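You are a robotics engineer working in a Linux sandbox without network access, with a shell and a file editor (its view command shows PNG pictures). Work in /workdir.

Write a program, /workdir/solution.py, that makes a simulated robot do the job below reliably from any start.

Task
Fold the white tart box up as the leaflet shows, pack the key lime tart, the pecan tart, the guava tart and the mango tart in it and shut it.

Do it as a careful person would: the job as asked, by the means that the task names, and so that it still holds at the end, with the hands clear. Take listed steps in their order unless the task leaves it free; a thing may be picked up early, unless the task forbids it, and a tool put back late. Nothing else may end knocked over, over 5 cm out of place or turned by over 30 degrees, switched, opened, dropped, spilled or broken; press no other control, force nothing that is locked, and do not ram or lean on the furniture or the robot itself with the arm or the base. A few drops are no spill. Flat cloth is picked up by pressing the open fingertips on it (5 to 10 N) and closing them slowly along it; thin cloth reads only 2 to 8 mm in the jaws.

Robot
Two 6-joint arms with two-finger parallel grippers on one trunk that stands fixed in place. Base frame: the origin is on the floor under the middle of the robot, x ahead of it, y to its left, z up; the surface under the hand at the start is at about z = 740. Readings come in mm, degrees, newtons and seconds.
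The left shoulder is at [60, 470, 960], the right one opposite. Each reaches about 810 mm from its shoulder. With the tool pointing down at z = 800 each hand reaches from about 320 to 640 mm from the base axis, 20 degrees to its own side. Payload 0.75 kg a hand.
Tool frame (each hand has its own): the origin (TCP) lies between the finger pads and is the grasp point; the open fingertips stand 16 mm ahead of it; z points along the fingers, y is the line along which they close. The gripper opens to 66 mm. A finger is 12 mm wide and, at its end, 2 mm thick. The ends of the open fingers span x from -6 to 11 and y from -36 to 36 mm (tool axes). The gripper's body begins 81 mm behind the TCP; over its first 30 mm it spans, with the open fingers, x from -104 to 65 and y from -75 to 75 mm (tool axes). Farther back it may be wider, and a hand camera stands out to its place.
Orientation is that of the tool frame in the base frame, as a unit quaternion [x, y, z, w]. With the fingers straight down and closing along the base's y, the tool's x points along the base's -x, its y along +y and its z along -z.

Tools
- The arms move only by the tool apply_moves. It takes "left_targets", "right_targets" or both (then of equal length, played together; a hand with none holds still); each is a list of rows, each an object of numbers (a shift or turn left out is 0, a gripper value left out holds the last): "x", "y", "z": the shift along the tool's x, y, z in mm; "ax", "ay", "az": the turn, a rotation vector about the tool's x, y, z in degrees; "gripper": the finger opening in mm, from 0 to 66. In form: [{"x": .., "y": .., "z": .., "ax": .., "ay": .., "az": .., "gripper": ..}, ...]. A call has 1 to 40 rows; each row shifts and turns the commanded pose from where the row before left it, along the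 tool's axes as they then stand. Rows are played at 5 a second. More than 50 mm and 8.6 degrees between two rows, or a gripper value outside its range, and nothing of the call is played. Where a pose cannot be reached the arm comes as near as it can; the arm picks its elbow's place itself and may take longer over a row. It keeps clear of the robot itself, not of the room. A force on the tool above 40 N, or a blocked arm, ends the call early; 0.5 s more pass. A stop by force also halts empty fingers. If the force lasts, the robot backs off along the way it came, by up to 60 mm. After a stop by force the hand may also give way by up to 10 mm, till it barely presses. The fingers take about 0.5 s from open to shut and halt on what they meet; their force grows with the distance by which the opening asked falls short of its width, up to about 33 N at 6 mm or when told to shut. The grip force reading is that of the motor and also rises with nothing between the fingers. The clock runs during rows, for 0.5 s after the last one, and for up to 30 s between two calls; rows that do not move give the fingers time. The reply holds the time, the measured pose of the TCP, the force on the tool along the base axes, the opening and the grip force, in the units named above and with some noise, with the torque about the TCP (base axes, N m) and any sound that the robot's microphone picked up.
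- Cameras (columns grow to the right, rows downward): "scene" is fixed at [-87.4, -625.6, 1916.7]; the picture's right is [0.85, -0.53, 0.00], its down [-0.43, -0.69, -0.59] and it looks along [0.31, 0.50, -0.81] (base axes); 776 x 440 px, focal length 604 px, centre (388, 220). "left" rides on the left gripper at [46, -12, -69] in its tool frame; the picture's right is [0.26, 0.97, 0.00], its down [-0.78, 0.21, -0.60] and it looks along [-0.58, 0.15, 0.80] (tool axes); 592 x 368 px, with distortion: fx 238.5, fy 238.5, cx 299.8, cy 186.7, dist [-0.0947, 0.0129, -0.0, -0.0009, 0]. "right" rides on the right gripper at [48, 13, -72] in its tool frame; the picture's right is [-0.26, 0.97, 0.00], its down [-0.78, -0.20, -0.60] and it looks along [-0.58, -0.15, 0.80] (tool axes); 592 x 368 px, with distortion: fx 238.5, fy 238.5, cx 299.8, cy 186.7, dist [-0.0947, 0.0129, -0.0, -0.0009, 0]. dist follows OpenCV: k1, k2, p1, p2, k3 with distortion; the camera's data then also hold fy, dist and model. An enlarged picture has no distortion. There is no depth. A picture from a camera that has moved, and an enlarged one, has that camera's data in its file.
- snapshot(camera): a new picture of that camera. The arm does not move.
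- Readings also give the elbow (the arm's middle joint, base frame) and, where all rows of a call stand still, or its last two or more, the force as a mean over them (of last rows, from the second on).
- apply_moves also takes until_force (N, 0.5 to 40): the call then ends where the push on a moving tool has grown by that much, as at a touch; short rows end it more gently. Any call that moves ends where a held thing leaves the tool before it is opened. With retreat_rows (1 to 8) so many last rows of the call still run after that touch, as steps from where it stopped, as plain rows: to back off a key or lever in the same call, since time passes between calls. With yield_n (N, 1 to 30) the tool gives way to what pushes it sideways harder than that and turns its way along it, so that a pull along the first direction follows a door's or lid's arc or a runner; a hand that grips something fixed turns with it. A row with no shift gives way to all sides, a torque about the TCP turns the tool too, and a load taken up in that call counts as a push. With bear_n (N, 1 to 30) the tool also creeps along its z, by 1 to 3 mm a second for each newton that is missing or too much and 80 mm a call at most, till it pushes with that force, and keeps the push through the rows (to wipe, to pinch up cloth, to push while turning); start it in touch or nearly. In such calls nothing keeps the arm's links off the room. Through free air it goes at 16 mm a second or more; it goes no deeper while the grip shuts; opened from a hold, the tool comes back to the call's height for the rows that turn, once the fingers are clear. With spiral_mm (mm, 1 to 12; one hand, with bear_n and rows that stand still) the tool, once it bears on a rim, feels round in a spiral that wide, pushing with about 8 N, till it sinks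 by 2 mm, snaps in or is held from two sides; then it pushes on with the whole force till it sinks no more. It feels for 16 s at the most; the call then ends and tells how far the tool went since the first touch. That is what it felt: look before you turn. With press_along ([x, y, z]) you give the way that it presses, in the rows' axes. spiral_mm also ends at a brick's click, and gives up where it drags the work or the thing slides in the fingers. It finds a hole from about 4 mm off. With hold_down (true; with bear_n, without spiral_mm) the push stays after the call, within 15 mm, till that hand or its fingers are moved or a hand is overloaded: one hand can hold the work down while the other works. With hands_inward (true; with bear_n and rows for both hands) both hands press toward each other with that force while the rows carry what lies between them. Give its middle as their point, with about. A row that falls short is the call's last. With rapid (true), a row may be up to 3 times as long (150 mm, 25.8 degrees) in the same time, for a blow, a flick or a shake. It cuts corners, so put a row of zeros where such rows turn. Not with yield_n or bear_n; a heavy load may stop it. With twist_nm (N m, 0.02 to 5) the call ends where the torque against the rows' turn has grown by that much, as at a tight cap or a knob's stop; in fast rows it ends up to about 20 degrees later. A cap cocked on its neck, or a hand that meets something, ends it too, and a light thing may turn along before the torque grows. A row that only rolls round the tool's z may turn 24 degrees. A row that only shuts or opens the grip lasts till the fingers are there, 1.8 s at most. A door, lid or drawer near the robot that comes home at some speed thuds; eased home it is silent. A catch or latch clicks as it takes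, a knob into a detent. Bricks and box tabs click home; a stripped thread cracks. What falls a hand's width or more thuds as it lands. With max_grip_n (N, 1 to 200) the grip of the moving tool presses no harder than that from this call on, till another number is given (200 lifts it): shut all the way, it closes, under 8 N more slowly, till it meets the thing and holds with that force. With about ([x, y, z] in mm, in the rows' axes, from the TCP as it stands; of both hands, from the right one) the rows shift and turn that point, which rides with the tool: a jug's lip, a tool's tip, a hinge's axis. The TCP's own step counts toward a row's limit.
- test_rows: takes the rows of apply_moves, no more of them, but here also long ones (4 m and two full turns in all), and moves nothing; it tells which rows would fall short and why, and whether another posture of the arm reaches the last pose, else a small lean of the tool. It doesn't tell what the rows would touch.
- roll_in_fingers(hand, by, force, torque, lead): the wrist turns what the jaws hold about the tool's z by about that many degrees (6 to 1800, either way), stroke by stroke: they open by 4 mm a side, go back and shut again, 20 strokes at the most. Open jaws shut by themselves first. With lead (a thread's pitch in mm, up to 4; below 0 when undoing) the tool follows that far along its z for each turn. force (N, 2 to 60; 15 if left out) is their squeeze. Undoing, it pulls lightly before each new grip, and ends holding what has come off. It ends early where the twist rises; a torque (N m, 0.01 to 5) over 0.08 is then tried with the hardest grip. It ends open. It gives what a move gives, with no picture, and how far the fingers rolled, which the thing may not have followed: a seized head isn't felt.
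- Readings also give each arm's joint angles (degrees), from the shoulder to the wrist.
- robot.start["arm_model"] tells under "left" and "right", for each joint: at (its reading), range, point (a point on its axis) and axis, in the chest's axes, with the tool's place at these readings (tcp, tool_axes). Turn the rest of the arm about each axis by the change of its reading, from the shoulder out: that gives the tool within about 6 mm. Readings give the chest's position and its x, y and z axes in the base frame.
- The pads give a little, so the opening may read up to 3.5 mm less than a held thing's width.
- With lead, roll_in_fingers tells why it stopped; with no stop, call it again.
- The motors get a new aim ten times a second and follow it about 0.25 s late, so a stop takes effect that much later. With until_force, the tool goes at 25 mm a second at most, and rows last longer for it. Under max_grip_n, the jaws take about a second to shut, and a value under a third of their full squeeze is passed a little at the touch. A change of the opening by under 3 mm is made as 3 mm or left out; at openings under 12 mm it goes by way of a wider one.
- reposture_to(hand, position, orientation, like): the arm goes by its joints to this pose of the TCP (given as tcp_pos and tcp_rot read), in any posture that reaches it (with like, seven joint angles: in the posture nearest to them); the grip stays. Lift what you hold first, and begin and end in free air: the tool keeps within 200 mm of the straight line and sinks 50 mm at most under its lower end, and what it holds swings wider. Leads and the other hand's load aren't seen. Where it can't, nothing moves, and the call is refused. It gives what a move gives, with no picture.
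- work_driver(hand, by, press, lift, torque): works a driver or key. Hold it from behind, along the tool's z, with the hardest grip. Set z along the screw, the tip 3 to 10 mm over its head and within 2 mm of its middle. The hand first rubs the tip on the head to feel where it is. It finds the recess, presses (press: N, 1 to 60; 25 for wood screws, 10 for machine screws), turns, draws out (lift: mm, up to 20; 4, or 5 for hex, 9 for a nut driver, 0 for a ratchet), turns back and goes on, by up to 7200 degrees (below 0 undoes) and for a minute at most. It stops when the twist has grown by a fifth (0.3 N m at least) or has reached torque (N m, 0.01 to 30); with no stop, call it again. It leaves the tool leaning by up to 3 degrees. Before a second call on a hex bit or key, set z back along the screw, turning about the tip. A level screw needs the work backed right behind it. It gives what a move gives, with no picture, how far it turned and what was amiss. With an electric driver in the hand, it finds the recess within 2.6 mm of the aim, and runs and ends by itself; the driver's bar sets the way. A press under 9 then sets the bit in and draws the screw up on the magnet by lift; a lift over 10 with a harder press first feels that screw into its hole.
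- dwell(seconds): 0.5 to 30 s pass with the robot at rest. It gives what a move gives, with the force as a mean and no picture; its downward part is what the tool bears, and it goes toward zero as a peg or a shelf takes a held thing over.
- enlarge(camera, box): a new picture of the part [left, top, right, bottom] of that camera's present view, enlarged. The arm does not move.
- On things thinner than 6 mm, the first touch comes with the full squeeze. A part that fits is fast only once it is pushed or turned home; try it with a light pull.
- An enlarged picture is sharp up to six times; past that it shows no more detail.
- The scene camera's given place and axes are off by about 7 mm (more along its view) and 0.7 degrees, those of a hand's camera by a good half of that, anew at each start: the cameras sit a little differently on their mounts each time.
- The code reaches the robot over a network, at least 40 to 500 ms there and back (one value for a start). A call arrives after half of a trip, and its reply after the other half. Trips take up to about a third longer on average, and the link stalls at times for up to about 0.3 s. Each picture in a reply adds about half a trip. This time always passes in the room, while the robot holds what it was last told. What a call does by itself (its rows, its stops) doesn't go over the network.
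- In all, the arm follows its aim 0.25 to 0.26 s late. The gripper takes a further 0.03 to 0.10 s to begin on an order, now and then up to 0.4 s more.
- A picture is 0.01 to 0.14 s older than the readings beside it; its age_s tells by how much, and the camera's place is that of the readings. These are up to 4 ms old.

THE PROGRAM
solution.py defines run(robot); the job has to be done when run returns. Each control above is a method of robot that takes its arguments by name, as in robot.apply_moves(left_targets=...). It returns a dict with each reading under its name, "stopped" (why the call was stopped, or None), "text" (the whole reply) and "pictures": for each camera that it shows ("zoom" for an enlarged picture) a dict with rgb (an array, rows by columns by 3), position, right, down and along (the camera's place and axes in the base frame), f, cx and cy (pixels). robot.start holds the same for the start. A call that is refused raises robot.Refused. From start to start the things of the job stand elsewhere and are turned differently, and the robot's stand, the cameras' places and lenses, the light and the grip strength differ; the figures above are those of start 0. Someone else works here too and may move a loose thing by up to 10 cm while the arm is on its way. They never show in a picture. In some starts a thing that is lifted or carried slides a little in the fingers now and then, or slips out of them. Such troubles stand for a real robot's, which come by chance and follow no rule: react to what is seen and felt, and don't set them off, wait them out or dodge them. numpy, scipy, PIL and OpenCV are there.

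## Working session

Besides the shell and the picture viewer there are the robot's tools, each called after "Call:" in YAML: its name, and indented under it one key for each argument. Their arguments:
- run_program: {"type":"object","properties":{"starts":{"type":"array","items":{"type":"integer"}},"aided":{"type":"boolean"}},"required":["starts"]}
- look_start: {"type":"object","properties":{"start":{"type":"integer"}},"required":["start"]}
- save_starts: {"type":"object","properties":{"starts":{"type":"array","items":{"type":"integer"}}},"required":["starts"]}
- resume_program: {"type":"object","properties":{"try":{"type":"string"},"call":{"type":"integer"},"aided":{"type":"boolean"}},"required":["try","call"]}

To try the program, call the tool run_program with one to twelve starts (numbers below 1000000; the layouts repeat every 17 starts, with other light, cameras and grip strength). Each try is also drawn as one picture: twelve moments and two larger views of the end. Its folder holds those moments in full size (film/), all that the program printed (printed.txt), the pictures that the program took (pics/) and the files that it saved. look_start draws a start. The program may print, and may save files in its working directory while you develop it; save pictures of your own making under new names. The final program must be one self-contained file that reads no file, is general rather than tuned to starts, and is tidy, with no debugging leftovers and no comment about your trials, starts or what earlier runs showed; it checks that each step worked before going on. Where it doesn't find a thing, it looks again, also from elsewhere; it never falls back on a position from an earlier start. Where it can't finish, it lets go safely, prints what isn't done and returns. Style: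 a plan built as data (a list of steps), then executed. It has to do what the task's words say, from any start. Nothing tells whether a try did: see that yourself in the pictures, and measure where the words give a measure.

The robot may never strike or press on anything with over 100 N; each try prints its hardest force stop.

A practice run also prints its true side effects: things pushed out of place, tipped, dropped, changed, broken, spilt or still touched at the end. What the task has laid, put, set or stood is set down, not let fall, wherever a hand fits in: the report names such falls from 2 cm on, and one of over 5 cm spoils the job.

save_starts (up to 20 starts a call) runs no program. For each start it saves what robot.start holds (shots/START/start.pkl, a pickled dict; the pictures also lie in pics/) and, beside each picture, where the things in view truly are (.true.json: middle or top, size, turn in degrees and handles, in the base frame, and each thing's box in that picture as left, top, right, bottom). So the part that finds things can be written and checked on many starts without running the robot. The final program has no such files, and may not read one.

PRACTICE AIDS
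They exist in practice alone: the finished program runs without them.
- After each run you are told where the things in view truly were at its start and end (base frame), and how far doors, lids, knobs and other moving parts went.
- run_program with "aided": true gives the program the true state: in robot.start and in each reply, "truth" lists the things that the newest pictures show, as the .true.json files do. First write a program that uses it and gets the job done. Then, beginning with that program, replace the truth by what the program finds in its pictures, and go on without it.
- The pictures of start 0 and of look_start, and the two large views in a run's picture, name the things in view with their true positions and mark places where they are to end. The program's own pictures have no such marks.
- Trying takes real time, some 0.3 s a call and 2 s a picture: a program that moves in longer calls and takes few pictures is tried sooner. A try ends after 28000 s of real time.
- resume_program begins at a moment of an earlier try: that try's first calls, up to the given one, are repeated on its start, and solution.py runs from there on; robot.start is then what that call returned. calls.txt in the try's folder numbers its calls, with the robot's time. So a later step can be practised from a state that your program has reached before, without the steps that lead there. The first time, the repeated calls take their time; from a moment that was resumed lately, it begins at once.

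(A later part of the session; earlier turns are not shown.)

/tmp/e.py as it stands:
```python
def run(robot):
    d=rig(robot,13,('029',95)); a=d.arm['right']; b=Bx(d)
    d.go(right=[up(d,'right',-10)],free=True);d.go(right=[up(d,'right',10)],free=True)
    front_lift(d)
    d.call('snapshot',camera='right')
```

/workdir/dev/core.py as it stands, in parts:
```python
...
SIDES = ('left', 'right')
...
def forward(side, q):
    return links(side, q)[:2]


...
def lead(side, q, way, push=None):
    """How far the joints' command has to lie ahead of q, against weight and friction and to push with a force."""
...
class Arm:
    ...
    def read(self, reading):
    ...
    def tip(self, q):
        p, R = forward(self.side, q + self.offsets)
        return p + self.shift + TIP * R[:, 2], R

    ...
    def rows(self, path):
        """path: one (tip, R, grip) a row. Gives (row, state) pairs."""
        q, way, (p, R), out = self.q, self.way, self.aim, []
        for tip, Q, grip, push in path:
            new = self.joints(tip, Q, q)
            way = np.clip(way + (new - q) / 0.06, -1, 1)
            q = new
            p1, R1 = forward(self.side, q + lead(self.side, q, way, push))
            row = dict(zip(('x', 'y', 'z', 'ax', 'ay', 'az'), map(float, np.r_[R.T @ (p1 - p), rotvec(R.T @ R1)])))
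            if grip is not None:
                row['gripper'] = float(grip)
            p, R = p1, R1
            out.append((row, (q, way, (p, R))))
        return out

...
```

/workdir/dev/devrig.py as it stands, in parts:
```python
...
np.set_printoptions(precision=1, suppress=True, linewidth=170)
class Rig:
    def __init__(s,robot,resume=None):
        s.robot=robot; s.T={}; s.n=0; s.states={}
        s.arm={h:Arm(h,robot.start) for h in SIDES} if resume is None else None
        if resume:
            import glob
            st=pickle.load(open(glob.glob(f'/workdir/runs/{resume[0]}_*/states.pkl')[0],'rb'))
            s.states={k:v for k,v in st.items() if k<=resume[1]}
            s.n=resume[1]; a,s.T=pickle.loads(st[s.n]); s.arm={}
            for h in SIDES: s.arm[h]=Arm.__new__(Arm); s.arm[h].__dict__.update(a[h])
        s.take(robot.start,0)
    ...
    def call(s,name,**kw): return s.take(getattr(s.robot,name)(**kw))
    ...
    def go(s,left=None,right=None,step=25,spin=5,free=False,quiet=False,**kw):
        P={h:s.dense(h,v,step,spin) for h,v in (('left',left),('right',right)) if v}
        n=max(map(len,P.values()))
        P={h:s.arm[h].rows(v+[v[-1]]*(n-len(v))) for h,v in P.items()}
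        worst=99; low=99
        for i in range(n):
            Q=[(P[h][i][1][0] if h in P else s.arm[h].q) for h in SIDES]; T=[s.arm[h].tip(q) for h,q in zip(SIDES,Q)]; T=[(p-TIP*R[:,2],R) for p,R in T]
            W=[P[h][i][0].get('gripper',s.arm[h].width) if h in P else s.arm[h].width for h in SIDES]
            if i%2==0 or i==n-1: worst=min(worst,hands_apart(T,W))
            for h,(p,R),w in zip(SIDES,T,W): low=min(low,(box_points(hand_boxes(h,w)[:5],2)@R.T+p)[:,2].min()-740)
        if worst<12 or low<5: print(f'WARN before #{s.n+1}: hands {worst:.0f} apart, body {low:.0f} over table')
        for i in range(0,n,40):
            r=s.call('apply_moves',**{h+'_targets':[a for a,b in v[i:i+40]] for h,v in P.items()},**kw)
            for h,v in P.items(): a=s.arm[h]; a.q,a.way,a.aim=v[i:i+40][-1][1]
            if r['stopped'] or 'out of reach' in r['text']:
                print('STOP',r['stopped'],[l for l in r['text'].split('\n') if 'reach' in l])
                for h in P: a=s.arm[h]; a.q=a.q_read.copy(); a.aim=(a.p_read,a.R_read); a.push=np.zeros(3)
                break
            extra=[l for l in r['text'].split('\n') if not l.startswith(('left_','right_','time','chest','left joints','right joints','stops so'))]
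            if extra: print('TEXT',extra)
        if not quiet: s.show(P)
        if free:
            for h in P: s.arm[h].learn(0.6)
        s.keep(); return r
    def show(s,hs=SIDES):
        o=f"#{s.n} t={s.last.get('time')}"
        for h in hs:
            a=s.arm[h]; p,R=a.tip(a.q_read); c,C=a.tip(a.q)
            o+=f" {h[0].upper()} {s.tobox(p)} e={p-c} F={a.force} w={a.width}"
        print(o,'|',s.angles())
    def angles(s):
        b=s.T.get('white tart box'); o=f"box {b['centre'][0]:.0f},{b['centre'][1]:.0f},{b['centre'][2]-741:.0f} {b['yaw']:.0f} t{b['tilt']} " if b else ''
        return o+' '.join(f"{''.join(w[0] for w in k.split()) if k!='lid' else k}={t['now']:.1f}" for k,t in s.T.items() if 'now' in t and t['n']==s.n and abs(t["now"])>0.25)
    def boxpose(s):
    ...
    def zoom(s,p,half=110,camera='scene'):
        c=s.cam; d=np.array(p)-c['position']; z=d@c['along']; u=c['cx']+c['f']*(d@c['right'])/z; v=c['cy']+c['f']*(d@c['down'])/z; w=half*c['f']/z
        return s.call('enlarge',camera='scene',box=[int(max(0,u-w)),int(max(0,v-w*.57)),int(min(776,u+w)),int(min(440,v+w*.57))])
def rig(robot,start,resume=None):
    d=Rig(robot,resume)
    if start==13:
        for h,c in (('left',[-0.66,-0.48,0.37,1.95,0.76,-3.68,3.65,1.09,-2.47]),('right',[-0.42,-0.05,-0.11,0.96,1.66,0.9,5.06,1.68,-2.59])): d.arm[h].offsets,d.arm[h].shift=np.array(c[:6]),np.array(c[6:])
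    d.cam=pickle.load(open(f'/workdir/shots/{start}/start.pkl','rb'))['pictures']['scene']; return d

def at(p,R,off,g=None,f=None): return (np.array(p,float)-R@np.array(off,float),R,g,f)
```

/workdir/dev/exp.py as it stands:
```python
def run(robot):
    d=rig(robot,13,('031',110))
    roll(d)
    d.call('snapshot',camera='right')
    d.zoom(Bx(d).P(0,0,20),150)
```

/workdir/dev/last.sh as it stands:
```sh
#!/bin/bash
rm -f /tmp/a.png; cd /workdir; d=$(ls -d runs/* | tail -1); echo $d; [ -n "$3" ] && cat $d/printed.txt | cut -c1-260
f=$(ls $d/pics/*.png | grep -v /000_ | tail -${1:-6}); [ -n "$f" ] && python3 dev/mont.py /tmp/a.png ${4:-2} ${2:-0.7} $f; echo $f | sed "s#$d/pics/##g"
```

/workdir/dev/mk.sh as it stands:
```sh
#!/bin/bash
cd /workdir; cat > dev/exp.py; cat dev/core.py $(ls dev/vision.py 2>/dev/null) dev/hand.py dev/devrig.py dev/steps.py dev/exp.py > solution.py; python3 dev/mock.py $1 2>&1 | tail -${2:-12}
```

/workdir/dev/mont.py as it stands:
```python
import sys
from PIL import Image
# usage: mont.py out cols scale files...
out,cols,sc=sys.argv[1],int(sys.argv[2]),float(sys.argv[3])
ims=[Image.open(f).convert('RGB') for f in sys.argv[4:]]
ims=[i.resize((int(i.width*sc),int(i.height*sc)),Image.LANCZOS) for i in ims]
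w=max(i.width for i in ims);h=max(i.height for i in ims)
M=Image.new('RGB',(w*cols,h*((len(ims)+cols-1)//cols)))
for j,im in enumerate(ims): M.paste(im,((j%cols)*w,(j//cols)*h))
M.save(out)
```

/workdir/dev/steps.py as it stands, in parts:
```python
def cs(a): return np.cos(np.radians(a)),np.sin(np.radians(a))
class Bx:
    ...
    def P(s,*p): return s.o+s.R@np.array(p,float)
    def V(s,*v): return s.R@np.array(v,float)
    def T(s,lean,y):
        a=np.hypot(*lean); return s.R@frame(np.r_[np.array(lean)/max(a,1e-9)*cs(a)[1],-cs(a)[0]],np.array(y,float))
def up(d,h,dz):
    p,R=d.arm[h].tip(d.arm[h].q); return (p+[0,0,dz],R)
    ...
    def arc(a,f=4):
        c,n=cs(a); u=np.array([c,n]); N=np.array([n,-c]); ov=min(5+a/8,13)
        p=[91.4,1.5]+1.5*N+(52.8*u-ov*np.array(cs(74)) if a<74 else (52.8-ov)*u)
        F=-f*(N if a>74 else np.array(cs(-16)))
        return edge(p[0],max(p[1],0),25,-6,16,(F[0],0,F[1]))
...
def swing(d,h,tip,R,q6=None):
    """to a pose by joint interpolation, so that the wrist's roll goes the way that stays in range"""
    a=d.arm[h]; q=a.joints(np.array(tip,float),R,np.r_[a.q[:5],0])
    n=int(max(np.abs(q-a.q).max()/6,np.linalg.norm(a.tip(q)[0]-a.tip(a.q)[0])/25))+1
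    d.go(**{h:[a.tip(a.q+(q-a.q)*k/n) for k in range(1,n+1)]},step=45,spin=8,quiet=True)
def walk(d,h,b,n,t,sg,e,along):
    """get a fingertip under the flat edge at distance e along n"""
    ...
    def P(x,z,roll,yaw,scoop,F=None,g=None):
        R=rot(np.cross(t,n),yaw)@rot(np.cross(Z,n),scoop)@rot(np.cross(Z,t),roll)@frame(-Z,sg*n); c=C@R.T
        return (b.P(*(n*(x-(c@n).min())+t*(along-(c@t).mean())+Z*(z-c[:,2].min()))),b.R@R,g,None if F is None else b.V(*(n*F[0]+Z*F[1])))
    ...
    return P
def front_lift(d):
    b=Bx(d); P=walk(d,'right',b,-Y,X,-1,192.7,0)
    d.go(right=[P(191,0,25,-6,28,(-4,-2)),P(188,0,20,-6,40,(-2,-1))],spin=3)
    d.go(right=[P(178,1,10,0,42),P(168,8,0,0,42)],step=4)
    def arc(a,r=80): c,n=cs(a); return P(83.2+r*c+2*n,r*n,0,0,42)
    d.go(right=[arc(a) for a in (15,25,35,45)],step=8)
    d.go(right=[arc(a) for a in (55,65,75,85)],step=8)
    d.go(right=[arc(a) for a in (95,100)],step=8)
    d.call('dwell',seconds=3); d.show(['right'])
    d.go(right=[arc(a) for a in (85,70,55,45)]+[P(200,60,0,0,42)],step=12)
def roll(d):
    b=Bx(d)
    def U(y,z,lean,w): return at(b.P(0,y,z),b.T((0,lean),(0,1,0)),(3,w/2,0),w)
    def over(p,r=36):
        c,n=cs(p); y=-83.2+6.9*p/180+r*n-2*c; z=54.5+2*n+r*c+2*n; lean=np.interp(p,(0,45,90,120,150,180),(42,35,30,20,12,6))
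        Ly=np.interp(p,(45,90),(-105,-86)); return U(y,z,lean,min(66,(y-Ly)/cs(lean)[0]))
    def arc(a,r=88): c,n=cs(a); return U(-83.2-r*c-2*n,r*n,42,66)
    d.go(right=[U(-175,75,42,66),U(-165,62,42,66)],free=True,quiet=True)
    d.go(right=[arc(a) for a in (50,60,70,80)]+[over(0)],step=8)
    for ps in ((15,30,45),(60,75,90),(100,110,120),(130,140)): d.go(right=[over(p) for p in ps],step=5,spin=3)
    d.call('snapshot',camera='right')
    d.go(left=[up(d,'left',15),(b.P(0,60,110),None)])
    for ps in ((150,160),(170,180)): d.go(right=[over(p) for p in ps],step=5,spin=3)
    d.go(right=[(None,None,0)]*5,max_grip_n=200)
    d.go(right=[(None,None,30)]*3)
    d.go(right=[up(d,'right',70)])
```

```bash
cd /workdir; python3 - <<'E'
s=open('dev/steps.py').read()
i=s.index("    def arc(a,r=80): c,n=cs(a); return P(83.2")
s=s[:i]+'''def F_(b,y,z,lean,w,finger=0,F=None):
    return at(b.P(0,y,z),b.T((0,lean),(0,1,0)),(3,finger*w/2,0),w,F if F is None else b.V(0,*F))
def precrease(d):
    b=Bx(d)
    def pt(fw,T,r,out=0):
        c,n=cs(fw); C,N=cs(fw+T); return -83.2-53*c-r*C-out*N, 1.5+53*n+r*N-out*C
    d.go(right=[F_(b,-166,12,42,50,-1),F_(b,-163,17,42,35,-1),F_(b,-161,21,42,20,-1)]+[F_(b,*pt(2,46,36),42,0)]*4,max_grip_n=200)
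    d.go(right=[F_(b,*pt(1,T,36),89-T,0) for T in (55,65,75,85)],spin=3)
    d.go(right=[F_(b,*pt(1,85,38,2),5,w,-1) for w in (20,40,66)]+[F_(b,*pt(0,T,40,2),15,66,-1) for T in (100,115,130)],step=6)
    d.go(right=[F_(b,*pt(0,T,40,2),15,66,-1) for T in (140,150,160)],step=6)
    d.call('dwell',seconds=4); d.show(['right'])
    d.go(right=[F_(b,*pt(0,T,40,2),10,66,-1) for T in (145,130,115,100,85)],step=8)
    d.go(right=[F_(b,*pt(0,85,38,2),5,w,-1) for w in (45,25)]+[F_(b,*pt(0,87,36),3,0)]*4)
    d.go(right=[F_(b,*pt(f,90-f,36),0,0) for f in (10,20,30,40,50)],step=6)
    d.call('dwell',seconds=2)
    d.go(right=[F_(b,*pt(f,90-f,36),0,0) for f in (40,30)]+[F_(b,*pt(30,60,36),0,w) for w in (30,66,66)],step=6)
    d.call('snapshot',camera='right')
'''+s[s.index('def roll'):]
open('dev/steps.py','w').write(s)
E
dev/mk.sh <<'E'
def run(robot):
    d=rig(robot,13,('031',104))
    precrease(d)
E
```

```text
WARN before #108: hands 4 apart, body 60 over table
WARN before #110: hands 4 apart, body 60 over table
mock ok 21 s
```

Call:
resume_program:
  try: "031_start13"
  call: 104
  aided: true

```text
start 13: the program ran to its end; ended at 297 s after 11 calls; force stops 0; side effects: tart box is still touched; tart box inner is still touched; picture: runs/033_start13/film.png
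truly, at the start (base frame, mm): white tart box middle [410.0, 72.0, 741.0], turned -7.0 degrees; key lime tart middle [544.0, -239.0, 754.0], turned 113.0 degrees; white tart box inside top [410.0, 74.0, 743.0], turned -7.0 degrees; pecan tart middle [511.0, -164.0, 754.0], turned 138.0 degrees; guava tart middle [469.0, -272.0, 754.0], turned 163.0 degrees; mango tart middle [436.0, -196.0, 754.0], turned -172.0 degrees; small baking tin middle [490.0, -218.0, 744.0], turned 113.0 degrees; white tart box left side middle [292.0, 87.0, 741.0], turned to 0.0 degrees (shut 90.0, open 0.0); white tart box left front ear middle [279.0, -20.0, 741.0], turned to -0.0 degrees (shut 90.0, open 0.0); white tart box left back ear middle [306.0, 194.0, 741.0], turned to 0.0 degrees (shut 90.0, open 0.0); white tart box inner wall middle [389.0, -94.0, 741.0], turned to -0.0 degrees (shut 90.0, open 0.0); white tart box front wall middle [396.0, -35.0, 741.0], turned to -0.0 degrees (shut 90.0, open 0.0); white tart box wall top middle [392.0, -65.0, 741.0], turned to -0.0 degrees (shut 90.0, open 0.0); white tart box back wall middle [423.0, 180.0, 741.0], turned to -0.0 degrees (shut 90.0, open 0.0); white tart box left lid wing middle [330.0, 299.0, 741.0], turned to 0.0 degrees (shut 90.0, open 0.0); white tart box right front ear middle [513.0, -49.0, 741.0], turned to -0.0 degrees (shut 90.0, open 0.0)
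truly, at the end (base frame, mm): white tart box middle [327.0, 111.0, 741.0], turned 0.0 degrees; white tart box inside top [327.0, 113.0, 743.0], turned 0.0 degrees; pecan tart middle [511.0, -164.0, 754.0], turned 138.0 degrees; guava tart middle [469.0, -272.0, 754.0], turned 163.0 degrees; mango tart middle [436.0, -196.0, 754.0], turned -172.0 degrees; white tart box inner wall middle [326.0, -33.0, 798.0], turned to 22.8 degrees (shut 90.0, open 0.0); white tart box wall top middle [327.0, -17.0, 774.0], turned to 2.7 degrees (shut 90.0, open 0.0); white tart box back wall middle [327.0, 219.0, 742.0], turned to 0.0 degrees (shut 90.0, open 0.0); white tart box front wall middle [327.0, 7.0, 757.0], turned to 34.4 degrees (shut 90.0, open 0.0); white tart box left back ear middle [257.0, 193.0, 774.0], turned to 82.0 degrees (shut 90.0, open 0.0); white tart box right back ear middle [396.0, 193.0, 774.0], turned to 82.5 degrees (shut 90.0, open 0.0); white tart box right front ear middle [396.0, 28.0, 774.0], turned to 80.1 degrees (shut 90.0, open 0.0); white tart box left front ear middle [257.0, 28.0, 774.0], turned to 81.1 degrees (shut 90.0, open 0.0); white tart box left side middle [229.0, 111.0, 767.0], turned to 76.4 degrees (shut 90.0, open 0.0); white tart box right side middle [424.0, 111.0, 767.0], turned to 76.8 degrees (shut 90.0, open 0.0); white tart box lid middle [327.0, 322.0, 742.0], turned to -0.0 degrees (shut 90.0, open 0.0)
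truly, parts that move: white tart box left side turns from 90 (shut) to 0 (open) degrees: 0 at the start, 0 to 76.4 on the way, 76.4 at the end; white tart box left front ear turns from 90 (shut) to 0 (open) degrees: -0 at the start, -0 to 81.2 on the way, 81.1 at the end; white tart box left back ear turns from 90 (shut) to 0 (open) degrees: 0 at the start, 0 to 82.1 on the way, 82 at the end; white tart box inner wall turns from 90 (shut) to 0 (open) degrees: -0 at the start, -0 to 49.9 on the way, 22.8 at the end; white tart box front wall turns from 90 (shut) to 0 (open) degrees: -0 at the start, -0 to 62.6 on the way, 34.4 at the end; white tart box wall top turns from 90 (shut) to 0 (open) degrees: -0 at the start, -0 to 15 on the way, 2.7 at the end; white tart box back wall turns from 90 (shut) to 0 (open) degrees: -0 at the start, -0 to 5.9 on the way, 0 at the end; white tart box left lid wing turns from 90 (shut) to 0 (open) degrees: 0 at the start, 0 to 0 on the way, 0 at the end
#105 t=268.4 R [   2.4 -147.7   31.9] e=[-5.6  9.4  1.8] F=[ 5.2 16.9 -9.9] w=2.0 | box 327,112,1 1 t1 ls=76.4 lfe=81.1 lbe=82.0 iw=15.0 fw=17.7 wt=12.0 bw=0.5 rfe=80.0 rbe=82.5 rs=77.9
#106 t=272.3 R [   2.3 -137.    37.7] e=[-3.1 -1.8 -0.7] F=[ -8.6 -13.9   3.6] w=1.8 | box 328,112,0 1 t0 ls=76.4 lfe=81.1 lbe=82.0 iw=49.9 fw=21.3 wt=15.0 rfe=80.0 rbe=82.5 rs=77.9
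#107 t=275.8 R [  6.6 -81.   39.9] e=[ 2.2 -3.8 -2.1] F=[ -5.  -13.    1.5] w=65.9 | box 328,112,0 1 t0 ls=76.4 lfe=81.0 lbe=82.0 iw=22.4 fw=53.3 wt=3.6 rfe=80.0 rbe=82.5 rs=77.9
#108 t=278.0 R [  6.1 -66.8  23.4] e=[ 1.7 -2.4 -2.2] F=[ -5.9 -11.6   1.4] w=65.9 | box 328,112,0 1 t0 ls=76.4 lfe=81.0 lbe=82.0 iw=22.3 fw=60.6 wt=3.6 rfe=80.8 rbe=82.5 rs=77.1
#109 t=282.9 R [  6.6 -64.2  23.8] e=[ 2.2  0.3 -1.8] F=[ -4.  -10.2   2.3] w=65.9 | box 328,112,0 1 t0 ls=76.4 lfe=81.2 lbe=82.0 iw=22.3 fw=62.6 wt=3.6 rfe=81.4 rbe=82.5 rs=76.8
#110 t=285.6 R [   3.7 -105.1   47.6] e=[-1.1  1.   0.7] F=[ 6.4  9.6 -2.5] w=65.7 | box 328,112,0 1 t0 ls=76.4 lfe=81.2 lbe=82.0 iw=22.2 fw=40.4 wt=3.2 rfe=80.2 rbe=82.5 rs=76.8
#111 t=287.7 R [   5.1 -127.8   37.6] e=[-3.4  5.6  0.2] F=[ 5.3 13.4 -1.9] w=2.1 | box 327,111,1 0 t0 ls=76.4 lfe=81.2 lbe=82.0 iw=39.4 fw=37.5 wt=9.3 rfe=80.2 rbe=82.5 rs=76.8
#112 t=290.6 R [   4.6 -110.    68.5] e=[-3.4  0.7 -9.6] F=[-6.2 -8.  -9.2] w=2.0 | box 327,109,9 0 t6 ls=76.4 lfe=81.2 lbe=82.0 iw=25.1 fw=54.4 wt=5.0 bw=5.9 rfe=80.2 rbe=82.5 rs=76.8
#114 t=296.2 R [   9.2 -123.8   65.5] e=[0.4 0.7 1.5] F=[ 4.1  7.3 -2.5] w=65.9 | box 327,111,0 0 t0 ls=76.4 lfe=81.1 lbe=82.0 iw=22.8 fw=34.4 wt=2.7 rfe=80.1 rbe=82.5 rs=76.8
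```

```bash
cd /workdir; python3 - <<'E'
s=open('dev/steps.py').read()
i=s.index("def front_lift")
s=s[:i]+'''def F_(b,y,z,lean,w,finger=0,F=None):
    return at(b.P(0,y,z),b.T((0,lean),(0,1,0)),(3,finger*w/2,0),w,F if F is None else b.V(0,*F))
def pin(d,y,lean,force):
    b=Bx(d); R=b.T((0,-lean),(0,1,0)); P=lambda z,F=None:(b.P(3,y,z+1),R,0,F)
    p=d.arm['left'].tip(d.arm['left'].q)[0]
    if p[2]<760: d.go(left=[(p+[0,0,5],None),(p+[0,0,45],None)],quiet=True)
    else: swing(d,'left',*P(80)[:2])
    d.go(left=[P(45),P(12)],free=True,quiet=True)
    d.go(left=[P(3),P(3,(0,0,-force))],step=5)
def pt(fw,T,r,out=0):
    c,n=cs(fw); C,N=cs(fw+T); return -83.2-53*c-r*C-out*N, 1.5+53*n+r*N-out*C
def precrease(d):
    pin(d,-112,36,18)
    b=Bx(d); P=walk(d,'right',b,-Y,X,-1,192.7,0)
    d.go(right=[P(191,0,25,-6,28,(-4,-2)),P(188,0,20,-6,40,(-2,-1))],spin=3)
    d.go(right=[P(183,2,10,0,42),P(179,8,0,0,42)],step=4)
    d.go(right=[F_(b,*pt(0,T,44,2),42,w,-1) for T,w in ((25,66),(40,60),(55,50))],step=6)
    d.go(right=[F_(b,*pt(0,T,44,2),42,w,-1) for T,w in ((70,40),(85,30),(95,30))],step=6)
    d.call('dwell',seconds=2); d.show()
    d.go(right=[F_(b,*pt(0,T,44,2),42,w,-1) for T,w in ((70,30),(50,30),(35,30))]+[F_(b,-205,25,42,30,-1),F_(b,-205,25,42,0)],step=8)
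def precrease2(d):
    pin(d,25,28,22); b=Bx(d)
    d.go(right=[F_(b,*pt(0,T,42,4),42,0) for T in (35,50,65,80,95,110)],step=6)
    d.go(right=[F_(b,*pt(0,T,42,4),l,0) for T,l in ((125,35),(140,28),(150,22),(160,18))],step=6)
    d.call('dwell',seconds=4); d.show()
    d.go(right=[F_(b,*pt(0,T,42,4),l,0) for T,l in ((140,25),(120,30),(100,30),(80,30))]+[F_(b,-160,45,30,0)],step=8)
def pinchlift(d):
    b=Bx(d)
    d.go(right=[F_(b,-160,75,15,0),F_(b,-138,75,3,50),F_(b,-138,36,3,50)],free=True)
    d.go(right=[F_(b,-138,36,3,0)]*4,max_grip_n=200)
    arc=lambda f,w=0:F_(b,-138+53*(1-cs(f)[0]),36+53*cs(f)[1],3,w)
    d.go(right=[arc(f) for f in (10,20,30,40,50)],step=6)
    d.call('dwell',seconds=2)
    d.go(right=[arc(40),arc(30),arc(30,30),arc(30,66),arc(30,66)],step=6)
'''+s[s.index('def roll'):]
open('dev/steps.py','w').write(s)
E
dev/mk.sh <<'E'
def run(robot):
    d=rig(robot,13,('029',92))
    for k in (-10,10,-10,10): d.go(right=[up(d,'right',k)],free=True,quiet=True)
    precrease(d); precrease2(d); pinchlift(d)
    d.call('snapshot',camera='right')
E
```

```text
WARN before #98: hands -16 apart, body 47 over table
WARN before #99: hands -4 apart, body 38 over table
WARN before #100: hands -13 apart, body 38 over table
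WARN before #101: hands -10 apart, body 38 over table
WARN before #102: hands -15 apart, body 38 over table
WARN before #103: hands -15 apart, body 38 over table
WARN before #104: hands -13 apart, body 38 over table
WARN before #105: hands -3 apart, body 38 over table
WARN before #107: hands 9 apart, body 38 over table
WARN before #108: hands -3 apart, body 38 over table
WARN before #110: hands 1 apart, body 38 over table
mock ok 65 s
```

```bash
cd /workdir; python3 - <<'E'
s=open('dev/steps.py').read()
s=s.replace("    pin(d,-112,36,18)\n","    pin(d,25,28,16)\n")
s=s.replace("d.go(right=[P(183,2,10,0,42),P(179,8,0,0,42)],step=4)\n","d.go(right=[P(183,2,10,0,42),P(179,4,0,0,42)],step=4)\n    pin(d,-112,38,18); b=Bx(d)\n")
open('dev/steps.py','w').write(s)
E
cp dev/exp.py /tmp/e.py; dev/mk.sh < /tmp/e.py
```

```text
WARN before #108: hands 12 apart, body 43 over table
WARN before #110: hands 10 apart, body 34 over table
WARN before #111: hands -1 apart, body 34 over table
WARN before #113: hands 3 apart, body 34 over table
mock ok 71 s
```

```bash
cd /workdir; sed -i 's/((70,40),(85,30),(95,30))/((70,35),(88,22))/' dev/steps.py; dev/mk.sh < /tmp/e.py
```

```text
WARN before #108: hands 12 apart, body 43 over table
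WARN before #110: hands 10 apart, body 34 over table
WARN before #111: hands 5 apart, body 34 over table
WARN before #113: hands 8 apart, body 34 over table
mock ok 71 s
```

Call:
resume_program:
  try: "029_start13"
  call: 92
  aided: true

```text
start 13: the program ran to its end; ended at 320 s after 34 calls; force stops 0; side effects: tart box is still touched; picture: runs/034_start13/film.png
truly, at the start (base frame, mm): white tart box middle [410.0, 72.0, 741.0], turned -7.0 degrees; key lime tart middle [544.0, -239.0, 754.0], turned 113.0 degrees; white tart box inside top [410.0, 74.0, 743.0], turned -7.0 degrees; pecan tart middle [511.0, -164.0, 754.0], turned 138.0 degrees; guava tart middle [469.0, -272.0, 754.0], turned 163.0 degrees; mango tart middle [436.0, -196.0, 754.0], turned -172.0 degrees; small baking tin middle [490.0, -218.0, 744.0], turned 113.0 degrees; white tart box left side middle [292.0, 87.0, 741.0], turned to 0.0 degrees (shut 90.0, open 0.0); white tart box left front ear middle [279.0, -20.0, 741.0], turned to -0.0 degrees (shut 90.0, open 0.0); white tart box left back ear middle [306.0, 194.0, 741.0], turned to 0.0 degrees (shut 90.0, open 0.0); white tart box inner wall middle [389.0, -94.0, 741.0], turned to -0.0 degrees (shut 90.0, open 0.0); white tart box front wall middle [396.0, -35.0, 741.0], turned to -0.0 degrees (shut 90.0, open 0.0); white tart box wall top middle [392.0, -65.0, 741.0], turned to -0.0 degrees (shut 90.0, open 0.0); white tart box back wall middle [423.0, 180.0, 741.0], turned to -0.0 degrees (shut 90.0, open 0.0); white tart box left lid wing middle [330.0, 299.0, 741.0], turned to 0.0 degrees (shut 90.0, open 0.0); white tart box right front ear middle [513.0, -49.0, 741.0], turned to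 -0.0 degrees (shut 90.0, open 0.0)
truly, at the end (base frame, mm): white tart box middle [328.0, 114.0, 741.0], turned 1.0 degrees; white tart box inside top [328.0, 116.0, 743.0], turned 1.0 degrees; pecan tart middle [511.0, -164.0, 754.0], turned 138.0 degrees; guava tart middle [469.0, -272.0, 754.0], turned 163.0 degrees; mango tart middle [436.0, -196.0, 754.0], turned -172.0 degrees; white tart box inner wall middle [331.0, -20.0, 791.0], turned to -0.9 degrees (shut 90.0, open 0.0); white tart box wall top middle [331.0, -18.0, 762.0], turned to 67.3 degrees (shut 90.0, open 0.0); white tart box front wall middle [330.0, 7.0, 750.0], turned to 18.5 degrees (shut 90.0, open 0.0); white tart box back wall middle [325.0, 223.0, 741.0], turned to 0.0 degrees (shut 90.0, open 0.0); white tart box right back ear middle [395.0, 198.0, 774.0], turned to 82.5 degrees (shut 90.0, open 0.0); white tart box left back ear middle [256.0, 195.0, 774.0], turned to 82.0 degrees (shut 90.0, open 0.0); white tart box right front ear middle [399.0, 33.0, 774.0], turned to 80.2 degrees (shut 90.0, open 0.0); white tart box right side middle [425.0, 117.0, 768.0], turned to 77.5 degrees (shut 90.0, open 0.0); white tart box left front ear middle [260.0, 30.0, 774.0], turned to 81.2 degrees (shut 90.0, open 0.0); white tart box left side middle [230.0, 112.0, 767.0], turned to 76.1 degrees (shut 90.0, open 0.0); white tart box lid middle [323.0, 326.0, 741.0], turned to -0.0 degrees (shut 90.0, open 0.0)
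truly, parts that move: white tart box left side turns from 90 (shut) to 0 (open) degrees: 0 at the start, 0 to 86.2 on the way, 76.1 at the end; white tart box left front ear turns from 90 (shut) to 0 (open) degrees: -0 at the start, -0 to 140.2 on the way, 81.2 at the end; white tart box left back ear turns from 90 (shut) to 0 (open) degrees: 0 at the start, 0 to 82.1 on the way, 82 at the end; white tart box inner wall turns from 90 (shut) to 0 (open) degrees: -0 at the start, -2.6 to 14.7 on the way, -0.9 at the end; white tart box front wall turns from 90 (shut) to 0 (open) degrees: -0 at the start, -0.4 to 40.2 on the way, 18.5 at the end; white tart box wall top turns from 90 (shut) to 0 (open) degrees: -0 at the start, -0 to 144.5 on the way, 67.3 at the end; white tart box back wall turns from 90 (shut) to 0 (open) degrees: -0 at the start, -0 to 0.8 on the way, 0 at the end; white tart box left lid wing turns from 90 (shut) to 0 (open) degrees: 0 at the start, 0 to 0 on the way, 0 at the end
r table
#110 t=276.3 R [   1.9 -147.5   46.8] e=[-0.8 -3.  -6.3] F=[ 0.1 -2.6 -7.4] w=50.3 | box 328,114,1 1 t0 ls=76.4 lfe=81.0 lbe=82.0 iw=14.7 wt=33.0 rfe=80.0 rbe=82.5 rs=77.9
WARN before #111: hands 3 apart, body 34 over table
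#111 t=278.3 R [   2.6 -132.8   49.1] e=[-0.1 -1.5 -3.6] F=[-6.3 -8.9  2.4] w=22.0 | box 328,114,1 1 t0 ls=76.4 lfe=81.0 lbe=82.0 iw=12.2 wt=72.2 rfe=80.0 rbe=82.5 rs=77.9
#112 t=281.2 L [   3.2 -115.4    3.4] e=[-0.2 -1.6 -0.6] F=[-5.2  8.7 29.1] w=0.0 R [   2.8 -131.8   49.1] e=[ 0.  -0.5 -3.6] F=[-5.1 -8.1  1.8] w=22.0 | box 328,114,1 1 t0 ls=76.4 lfe=81.0 lbe=82.0 iw=11.1 wt=74.5 rfe=80.0 rbe=82.5 rs=77.9
WARN before #113: hands 6 apart, body 34 over table
#113 t=284.8 R [   1.5 -203.    25.2] e=[-1.3  1.7  0.2] F=[0.4 1.1 2.1] w=9.9 | box 328,114,1 1 t0 ls=76.4 lfe=81.0 lbe=82.0 iw=1.4 wt=39.4 rfe=80.0 rbe=82.5 rs=77.9
#116 t=292.2 L [ 5.2 25.6  2.6] e=[ 2.2  0.9 -1.4] F=[ 1.9 -0.7 26.3] w=0.0 | box 328,114,0 1 t0 ls=76.4 lfe=81.0 lbe=82.0 iw=1.4 wt=39.4 rfe=80.0 rbe=82.5 rs=77.9
#117 t=296.3 R [   4.5 -127.5   40.9] e=[ 1.5 -1.8 -1.5] F=[-3.9 -9.2  4.3] w=0.0 | box 328,114,0 1 t0 ls=76.4 lfe=81.0 lbe=82.0 iw=8.1 fw=10.1 wt=87.4 rfe=80.0 rbe=82.5 rs=77.9
#118 t=298.8 R [  4.5 -99.7  21.3] e=[ 1.3 -1.5  1.6] F=[ -5.3 -11.    3.6] w=0.0 | box 328,114,0 1 t0 ls=76.4 lfe=90.3 lbe=82.0 iw=8.1 fw=2.1 wt=144.2 rfe=90.3 rbe=82.5 rs=77.9
#119 t=303.7 L [ 5.4 25.7  2.5] e=[ 2.1  1.  -1.5] F=[ 1.6 -0.5 27.5] w=0.0 R [  4.5 -98.3  21.4] e=[ 1.2 -0.1  1.7] F=[-4.  -9.5  3.7] w=0.0 | box 328,114,0 1 t0 ls=76.4 lfe=90.5 lbe=82.0 iw=8.1 fw=2.1 wt=144.5 rfe=90.5 rbe=82.5 rs=77.9
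#120 t=306.6 R [   4.9 -157.6   45.9] e=[1.6 2.4 0.9] F=[ 5.   5.5 -3.8] w=0.0 | box 328,114,0 1 t0 ls=76.2 lfe=81.2 lbe=82.0 iw=1.5 fw=0.5 wt=84.2 rfe=80.2 rbe=82.5 rs=77.5
#121 t=309.1 R [   2.1 -136.3   36.9] e=[-0.9  1.7  0.9] F=[1.2 1.3 3. ] w=50.0 | box 328,114,0 1 t0 ls=76.2 lfe=81.2 lbe=82.0 iw=1.5 fw=0.5 wt=84.2 rfe=80.2 rbe=82.5 rs=77.5
#122 t=310.9 R [   3.  -136.4   35.2] e=[-0.3  1.6 -0.8] F=[1.2 2.1 3. ] w=1.8 | box 328,114,0 1 t0 ls=76.2 lfe=81.2 lbe=82.0 iw=1.6 wt=84.9 rfe=80.2 rbe=82.5 rs=77.5
#123 t=313.8 R [   2.7 -123.    69.1] e=[-0.4 -4.  -7.5] F=[ -5.2 -11.3  -4. ] w=1.8 | box 328,114,0 1 t0 ls=76.1 lfe=81.2 lbe=82.0 iw=-2.5 fw=39.8 wt=50.7 rfe=80.2 rbe=82.5 rs=77.5
#125 t=319.4 R [   4.3 -131.2   62.3] e=[ 1.1 -0.3 -0.2] F=[ 5.8 10.1 -2.2] w=65.8 | box 328,114,0 1 t0 ls=76.1 lfe=81.2 lbe=82.0 iw=-0.9 fw=18.5 wt=67.3 rfe=80.2 rbe=82.5 rs=77.5
```

```bash
cd /workdir; python3 - <<'E'
s=open('dev/steps.py').read()
i=s.index("def roll")
s=s[:i]+'''def roll(d):
    b=Bx(d)
    def over(p,r=40):
        c,n=cs(p); y=-81+r*n-2*c; z=54.5+r*c+2*n; lean=np.interp(p,(65,90,120,150,180),(40,30,20,12,6))
        return F_(b,y,z,lean,min(66,(y+88)/cs(lean)[0]),1)
    def arc(a,r=38): c,n=cs(a); return F_(b,-83.2-r*c-3*n,1.5+r*n-3*c,42,66,-1)
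    d.go(right=[F_(b,-155,14,42,66,-1),F_(b,-150,7,42,66,-1)],free=True)
    d.go(right=[arc(a) for a in (15,30,45,60)],step=6)
    d.go(right=[arc(a) for a in (70,80,87)],step=6)
    for ps in ((70,80,90),(100,110),(120,130)): d.go(right=[over(p) for p in ps],step=5,spin=3)
    d.call('snapshot',camera='right')
    d.go(left=[up(d,'left',15),(b.P(0,60,110),None)],quiet=True)
    for ps in ((140,150),(160,170),(178,)): d.go(right=[over(p) for p in ps],step=5,spin=3)
    d.go(right=[(None,None,0)]*5,max_grip_n=200)
    d.go(right=[(None,None,30)]*3)
    d.go(right=[up(d,'right',70)])
'''
open('dev/steps.py','w').write(s)
E
dev/mk.sh <<'E'
def run(robot):
    d=rig(robot,13,('034',126))
    roll(d)
    d.call('snapshot',camera='right')
    d.zoom(Bx(d).P(0,0,20),150)
E
```

```text
WARN before #134: hands 10 apart, body 57 over table
mock ok 23 s
```

Call:
resume_program:
  try: "034_start13"
  call: 126
  aided: true

```text
start 13: the program ran to its end; ended at 349 s after 16 calls; force stops 0; side effects: tart box front is still touched; tart box roll is still touched; tart box inner is still touched; picture: runs/035_start13/film.png
truly, at the start (base frame, mm): white tart box middle [410.0, 72.0, 741.0], turned -7.0 degrees; key lime tart middle [544.0, -239.0, 754.0], turned 113.0 degrees; white tart box inside top [410.0, 74.0, 743.0], turned -7.0 degrees; pecan tart middle [511.0, -164.0, 754.0], turned 138.0 degrees; guava tart middle [469.0, -272.0, 754.0], turned 163.0 degrees; mango tart middle [436.0, -196.0, 754.0], turned -172.0 degrees; small baking tin middle [490.0, -218.0, 744.0], turned 113.0 degrees; white tart box left side middle [292.0, 87.0, 741.0], turned to 0.0 degrees (shut 90.0, open 0.0); white tart box left front ear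 middle [279.0, -20.0, 741.0], turned to -0.0 degrees (shut 90.0, open 0.0); white tart box left back ear middle [306.0, 194.0, 741.0], turned to 0.0 degrees (shut 90.0, open 0.0); white tart box inner wall middle [389.0, -94.0, 741.0], turned to -0.0 degrees (shut 90.0, open 0.0); white tart box front wall middle [396.0, -35.0, 741.0], turned to -0.0 degrees (shut 90.0, open 0.0); white tart box wall top middle [392.0, -65.0, 741.0], turned to -0.0 degrees (shut 90.0, open 0.0); white tart box back wall middle [423.0, 180.0, 741.0], turned to -0.0 degrees (shut 90.0, open 0.0); white tart box left lid wing middle [330.0, 299.0, 741.0], turned to 0.0 degrees (shut 90.0, open 0.0); white tart box right front ear middle [513.0, -49.0, 741.0], turned to -0.0 degrees (shut 90.0, open 0.0)
truly, at the end (base frame, mm): white tart box middle [325.0, 98.0, 798.0], turned 2.0 degrees; key lime tart middle [544.0, -239.0, 754.0], turned 113.0 degrees; white tart box inside top [325.0, 100.0, 799.0], turned 2.0 degrees; pecan tart middle [511.0, -164.0, 754.0], turned 138.0 degrees; guava tart middle [469.0, -272.0, 754.0], turned 163.0 degrees; mango tart middle [436.0, -196.0, 754.0], turned -172.0 degrees; white tart box inner wall middle [328.0, 29.0, 847.0], turned to 110.6 degrees (shut 90.0, open 0.0); white tart box front wall middle [329.0, 10.0, 823.0], turned to 76.6 degrees (shut 90.0, open 0.0); white tart box wall top middle [329.0, 4.0, 852.0], turned to 11.5 degrees (shut 90.0, open 0.0); white tart box right front ear middle [390.0, 21.0, 822.0], turned to 88.9 degrees (shut 90.0, open 0.0); white tart box left front ear middle [266.0, 17.0, 824.0], turned to 89.0 degrees (shut 90.0, open 0.0); white tart box back wall middle [321.0, 206.0, 797.0], turned to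 -1.8 degrees (shut 90.0, open 0.0); white tart box left back ear middle [260.0, 178.0, 825.0], turned to 82.0 degrees (shut 90.0, open 0.0); white tart box right back ear middle [385.0, 182.0, 823.0], turned to 82.5 degrees (shut 90.0, open 0.0); white tart box right side middle [417.0, 101.0, 823.0], turned to 90.3 degrees (shut 90.0, open 0.0); white tart box left side middle [234.0, 95.0, 826.0], turned to 90.5 degrees (shut 90.0, open 0.0)
truly, parts that move: white tart box left side turns from 90 (shut) to 0 (open) degrees: 0 at the start, 0 to 90.7 on the way, 90.5 at the end; white tart box left front ear turns from 90 (shut) to 0 (open) degrees: -0 at the start, -0 to 104.2 on the way, 89 at the end; white tart box left back ear turns from 90 (shut) to 0 (open) degrees: 0 at the start, 0 to 82.1 on the way, 82 at the end; white tart box inner wall turns from 90 (shut) to 0 (open) degrees: -0 at the start, -2.6 to 110.6 on the way, 110.6 at the end; white tart box front wall turns from 90 (shut) to 0 (open) degrees: -0 at the start, -0 to 76.6 on the way, 76.6 at the end; white tart box wall top turns from 90 (shut) to 0 (open) degrees: -0 at the start, -0 to 144.5 on the way, 11.5 at the end; white tart box back wall turns from 90 (shut) to 0 (open) degrees: -0 at the start, -1.8 to 0.8 on the way, -1.8 at the end; white tart box left lid wing turns from 90 (shut) to 0 (open) degrees: 0 at the start, 0 to 0 on the way, 0 at the end
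#127 t=322.7 R [   1.7 -124.8   28.5] e=[-1.3  0.7 -0.6] F=[-4.5 -4.1  3.7] w=65.8 | box 328,114,0 1 t0 ls=76.1 lfe=81.2 lbe=82.0 iw=-0.9 fw=18.5 wt=67.3 rfe=80.2 rbe=82.5 rs=77.5
#128 t=325.9 R [  3.5 -85.4  47.8] e=[ 0.6 -5.1 -7.2] F=[-0.1 -4.4 -5.3] w=65.9 | box 328,114,0 1 t0 ls=76.1 lfe=81.2 lbe=82.0 iw=-0.9 fw=44.6 wt=67.8 rfe=80.2 rbe=82.5 rs=77.5
#129 t=327.8 R [  3.9 -68.4  58.4] e=[ 1.  -4.8 -3. ] F=[ -6.1 -10.7   2.1] w=65.9 | box 328,114,0 1 t0 ls=75.1 lfe=84.3 lbe=82.0 iw=-0.9 fw=73.3 wt=68.3 rfe=84.5 rbe=82.5 rs=75.9
#130 t=329.9 R [  4.  -66.9  51.6] e=[ 1.2 -2.1  8.6] F=[-10.6 -20.4  16.2] w=60.9 | box 328,115,0 1 t0 ls=76.6 lfe=93.5 lbe=82.0 iw=3.9 fw=72.6 wt=78.5 rfe=92.5 rbe=82.5 rs=77.3
#131 t=332.1 R [  3.9 -64.   48.8] e=[ 1.3  1.7 15.9] F=[-11.6 -21.1  19.5] w=60.1 | box 328,115,0 1 t0 ls=78.7 lfe=100.2 lbe=82.0 iw=5.5 fw=75.2 wt=81.2 rfe=99.0 rbe=82.5 rs=79.3
#132 t=333.7 R [  4.1 -63.3  45.9] e=[ 1.5  5.8 21.6] F=[-10.3 -18.4  20.3] w=58.8 | box 328,115,0 1 t0 ls=81.8 lfe=104.2 lbe=82.0 iw=7.1 fw=75.6 wt=85.1 rfe=102.6 rbe=82.5 rs=82.3
#135 t=338.6 R [  4.2 -68.6  34.8] e=[ 2.3  8.4 17. ] F=[-3.9 -6.5 11.4] w=54.5 | box 329,118,0 1 t0 ls=89.8 lfe=98.0 lbe=82.0 iw=24.6 fw=68.5 wt=86.1 rfe=95.1 rbe=82.5 rs=89.9
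#136 t=340.4 R [  3.9 -69.2  33.1] e=[ 2.2 11.9 18.8] F=[-4.1 -2.3 11.9] w=53.1 | box 329,115,1 1 t0 ls=90.7 lfe=96.9 lbe=82.0 iw=46.0 fw=69.6 wt=69.7 rfe=93.5 rbe=82.5 rs=90.4
#137 t=342.0 R [  3.8 -69.2  28.8] e=[ 1.7  8.9 14.8] F=[-4.6 -5.  10.5] w=46.6 | box 328,109,3 2 t2 ls=90.5 lfe=89.8 lbe=82.0 iw=96.8 fw=74.8 wt=25.5 bw=-1.5 rfe=88.8 rbe=82.5 rs=90.3
#138 t=343.9 R [  3.6 -69.   28.6] e=[ 1.6  8.4 14.6] F=[-4.4 -4.8 10.7] w=45.1 | box 328,109,4 2 t3 ls=90.5 lfe=89.0 lbe=82.0 iw=108.0 fw=76.3 wt=14.3 bw=-1.6 rfe=88.9 rbe=82.5 rs=90.3
#139 t=345.9 R [  3.9 -68.6  28.7] e=[ 1.7  8.5 14.7] F=[-0.2 -0.9  0.3] w=44.9 | box 328,109,4 2 t2 ls=90.5 lfe=89.0 lbe=82.0 iw=109.2 fw=76.5 wt=13.1 bw=-1.6 rfe=88.9 rbe=82.5 rs=90.3
#140 t=347.4 R [  4.5 -68.1  82.8] e=[-1.  -1.4 -1.3] F=[-0.4 -1.1 -4.2] w=44.8 | box 325,98,56 2 t1 ls=90.5 lfe=89.0 lbe=82.0 iw=110.2 fw=76.6 wt=11.9 bw=-1.8 rfe=88.9 rbe=82.5 rs=90.3
```

```bash
cd /workdir; dev/last.sh 3 0.9 "" 2
```

```text
runs/035_start13
176_right.png 185_right.png 186_zoom.png
```

View /tmp/a.png

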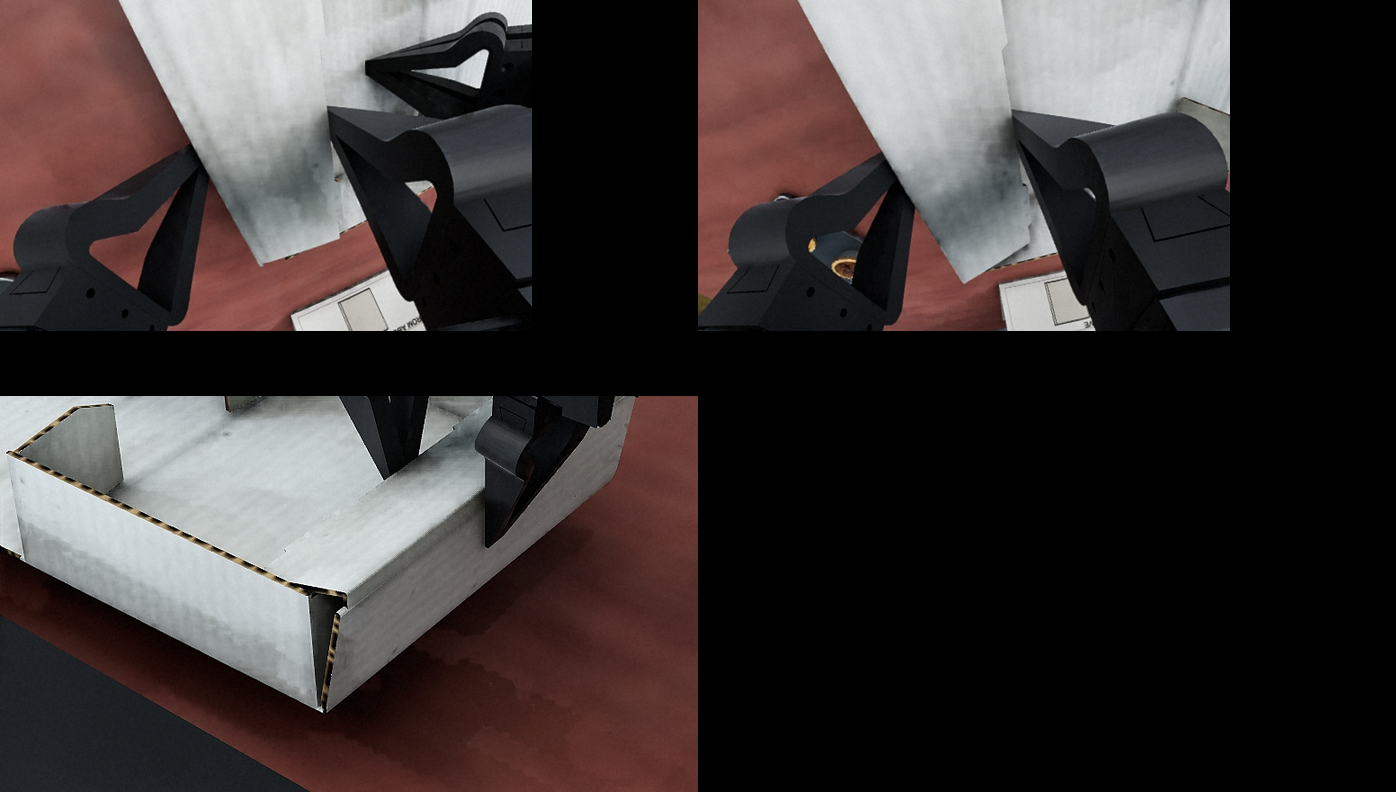

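```bash
cd /workdir; python3 - <<'E'
s=open('dev/core.py').read()
s=s.replace("p1, R1 = forward(self.side, q + lead(self.side, q, way, push))","p1, R1 = forward(self.side, q + lead(self.side, q, way, push) + getattr(self, 'extra', 0))")
open('dev/core.py','w').write(s)
s=open('dev/devrig.py').read()
s=s.replace("    def show(s,hs=SIDES):",'''    def settle(s,h,tries=3,tol=0.8,limit=14,quiet=False):
        a=s.arm[h]; a.extra=getattr(a,'extra',np.zeros(6))
        for k in range(tries):
            if np.linalg.norm(a.tip(a.q)[0]-a.tip(a.q_read)[0])<tol: break
            a.extra=a.extra+0.9*(a.q-a.q_read); m=np.linalg.norm(a.tip(a.q+a.extra)[0]-a.tip(a.q)[0])
            a.extra*=min(1,limit/m)
            s.go(**{h:[(None,None,None,getattr(a,'push',None))]*2},quiet=True)
        if not quiet: s.show([h])
    def relax(s,h): s.arm[h].extra=np.zeros(6)
    def show(s,hs=SIDES):''')
s=s.replace("a.push=np.zeros(3)\n","a.push=np.zeros(3); a.extra=np.zeros(6)\n")
s=s.replace("""if 'now' in t and t['n']==s.n and abs(t["now"])>0.25)""","""if 'now' in t and t['n']==s.n and abs(t["now"])>0.25 and not any(w in k for w in s.mute))""").replace("class Rig:\n","class Rig:\n    mute=()\n")
open('dev/devrig.py','w').write(s)
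s=open('dev/steps.py').read()
i=s.index("def roll")
s=s[:i]+'''def roll(d):
    b=Bx(d); d.mute=('back',)
    def over(p,r=33,F=None):
        c,n=cs(p); y=-81+r*n-2*c; z=54.5+r*c+2*n; lean=np.interp(p,(65,90,120,150,180),(36,28,18,10,6))
        return F_(b,y,z,lean,min(66,(y+86)/cs(lean)[0]),1,F or (5+max(0,-c)*2,-4*n))
    def arc(a,r=38,lean=42): c,n=cs(a); return F_(b,-83.2-r*c-1.5*n,1.5+r*n-1.5*c,lean,66,-1,(4*n,4*c))
    d.go(right=[F_(b,-155,14,42,66,-1),F_(b,-150,7,42,66,-1)],free=True)
    d.go(right=[arc(a) for a in (15,30,45,60)],step=6)
    d.go(right=[arc(a) for a in (70,80,88)],step=6); d.settle('right')
    for ps in ((65,75),(85,95),(105,115),(125,135)): d.go(right=[over(p) for p in ps],step=5,spin=3)
    d.call('snapshot',camera='right')
    d.go(left=[up(d,'left',15),(b.P(0,60,110),None)],quiet=True)
    for ps in ((145,155),(165,172),(178,)): d.go(right=[over(p,F=(0,0)) for p in ps],step=5,spin=3)
    d.go(right=[(None,None,0)]*5,max_grip_n=200); d.relax('right')
    d.go(right=[(None,None,60)]*4)
    d.go(right=[up(d,'right',70)])
'''
open('dev/steps.py','w').write(s)
E
cp dev/exp.py /tmp/e.py; dev/mk.sh < /tmp/e.py
```

```text
mock ok 28 s
```

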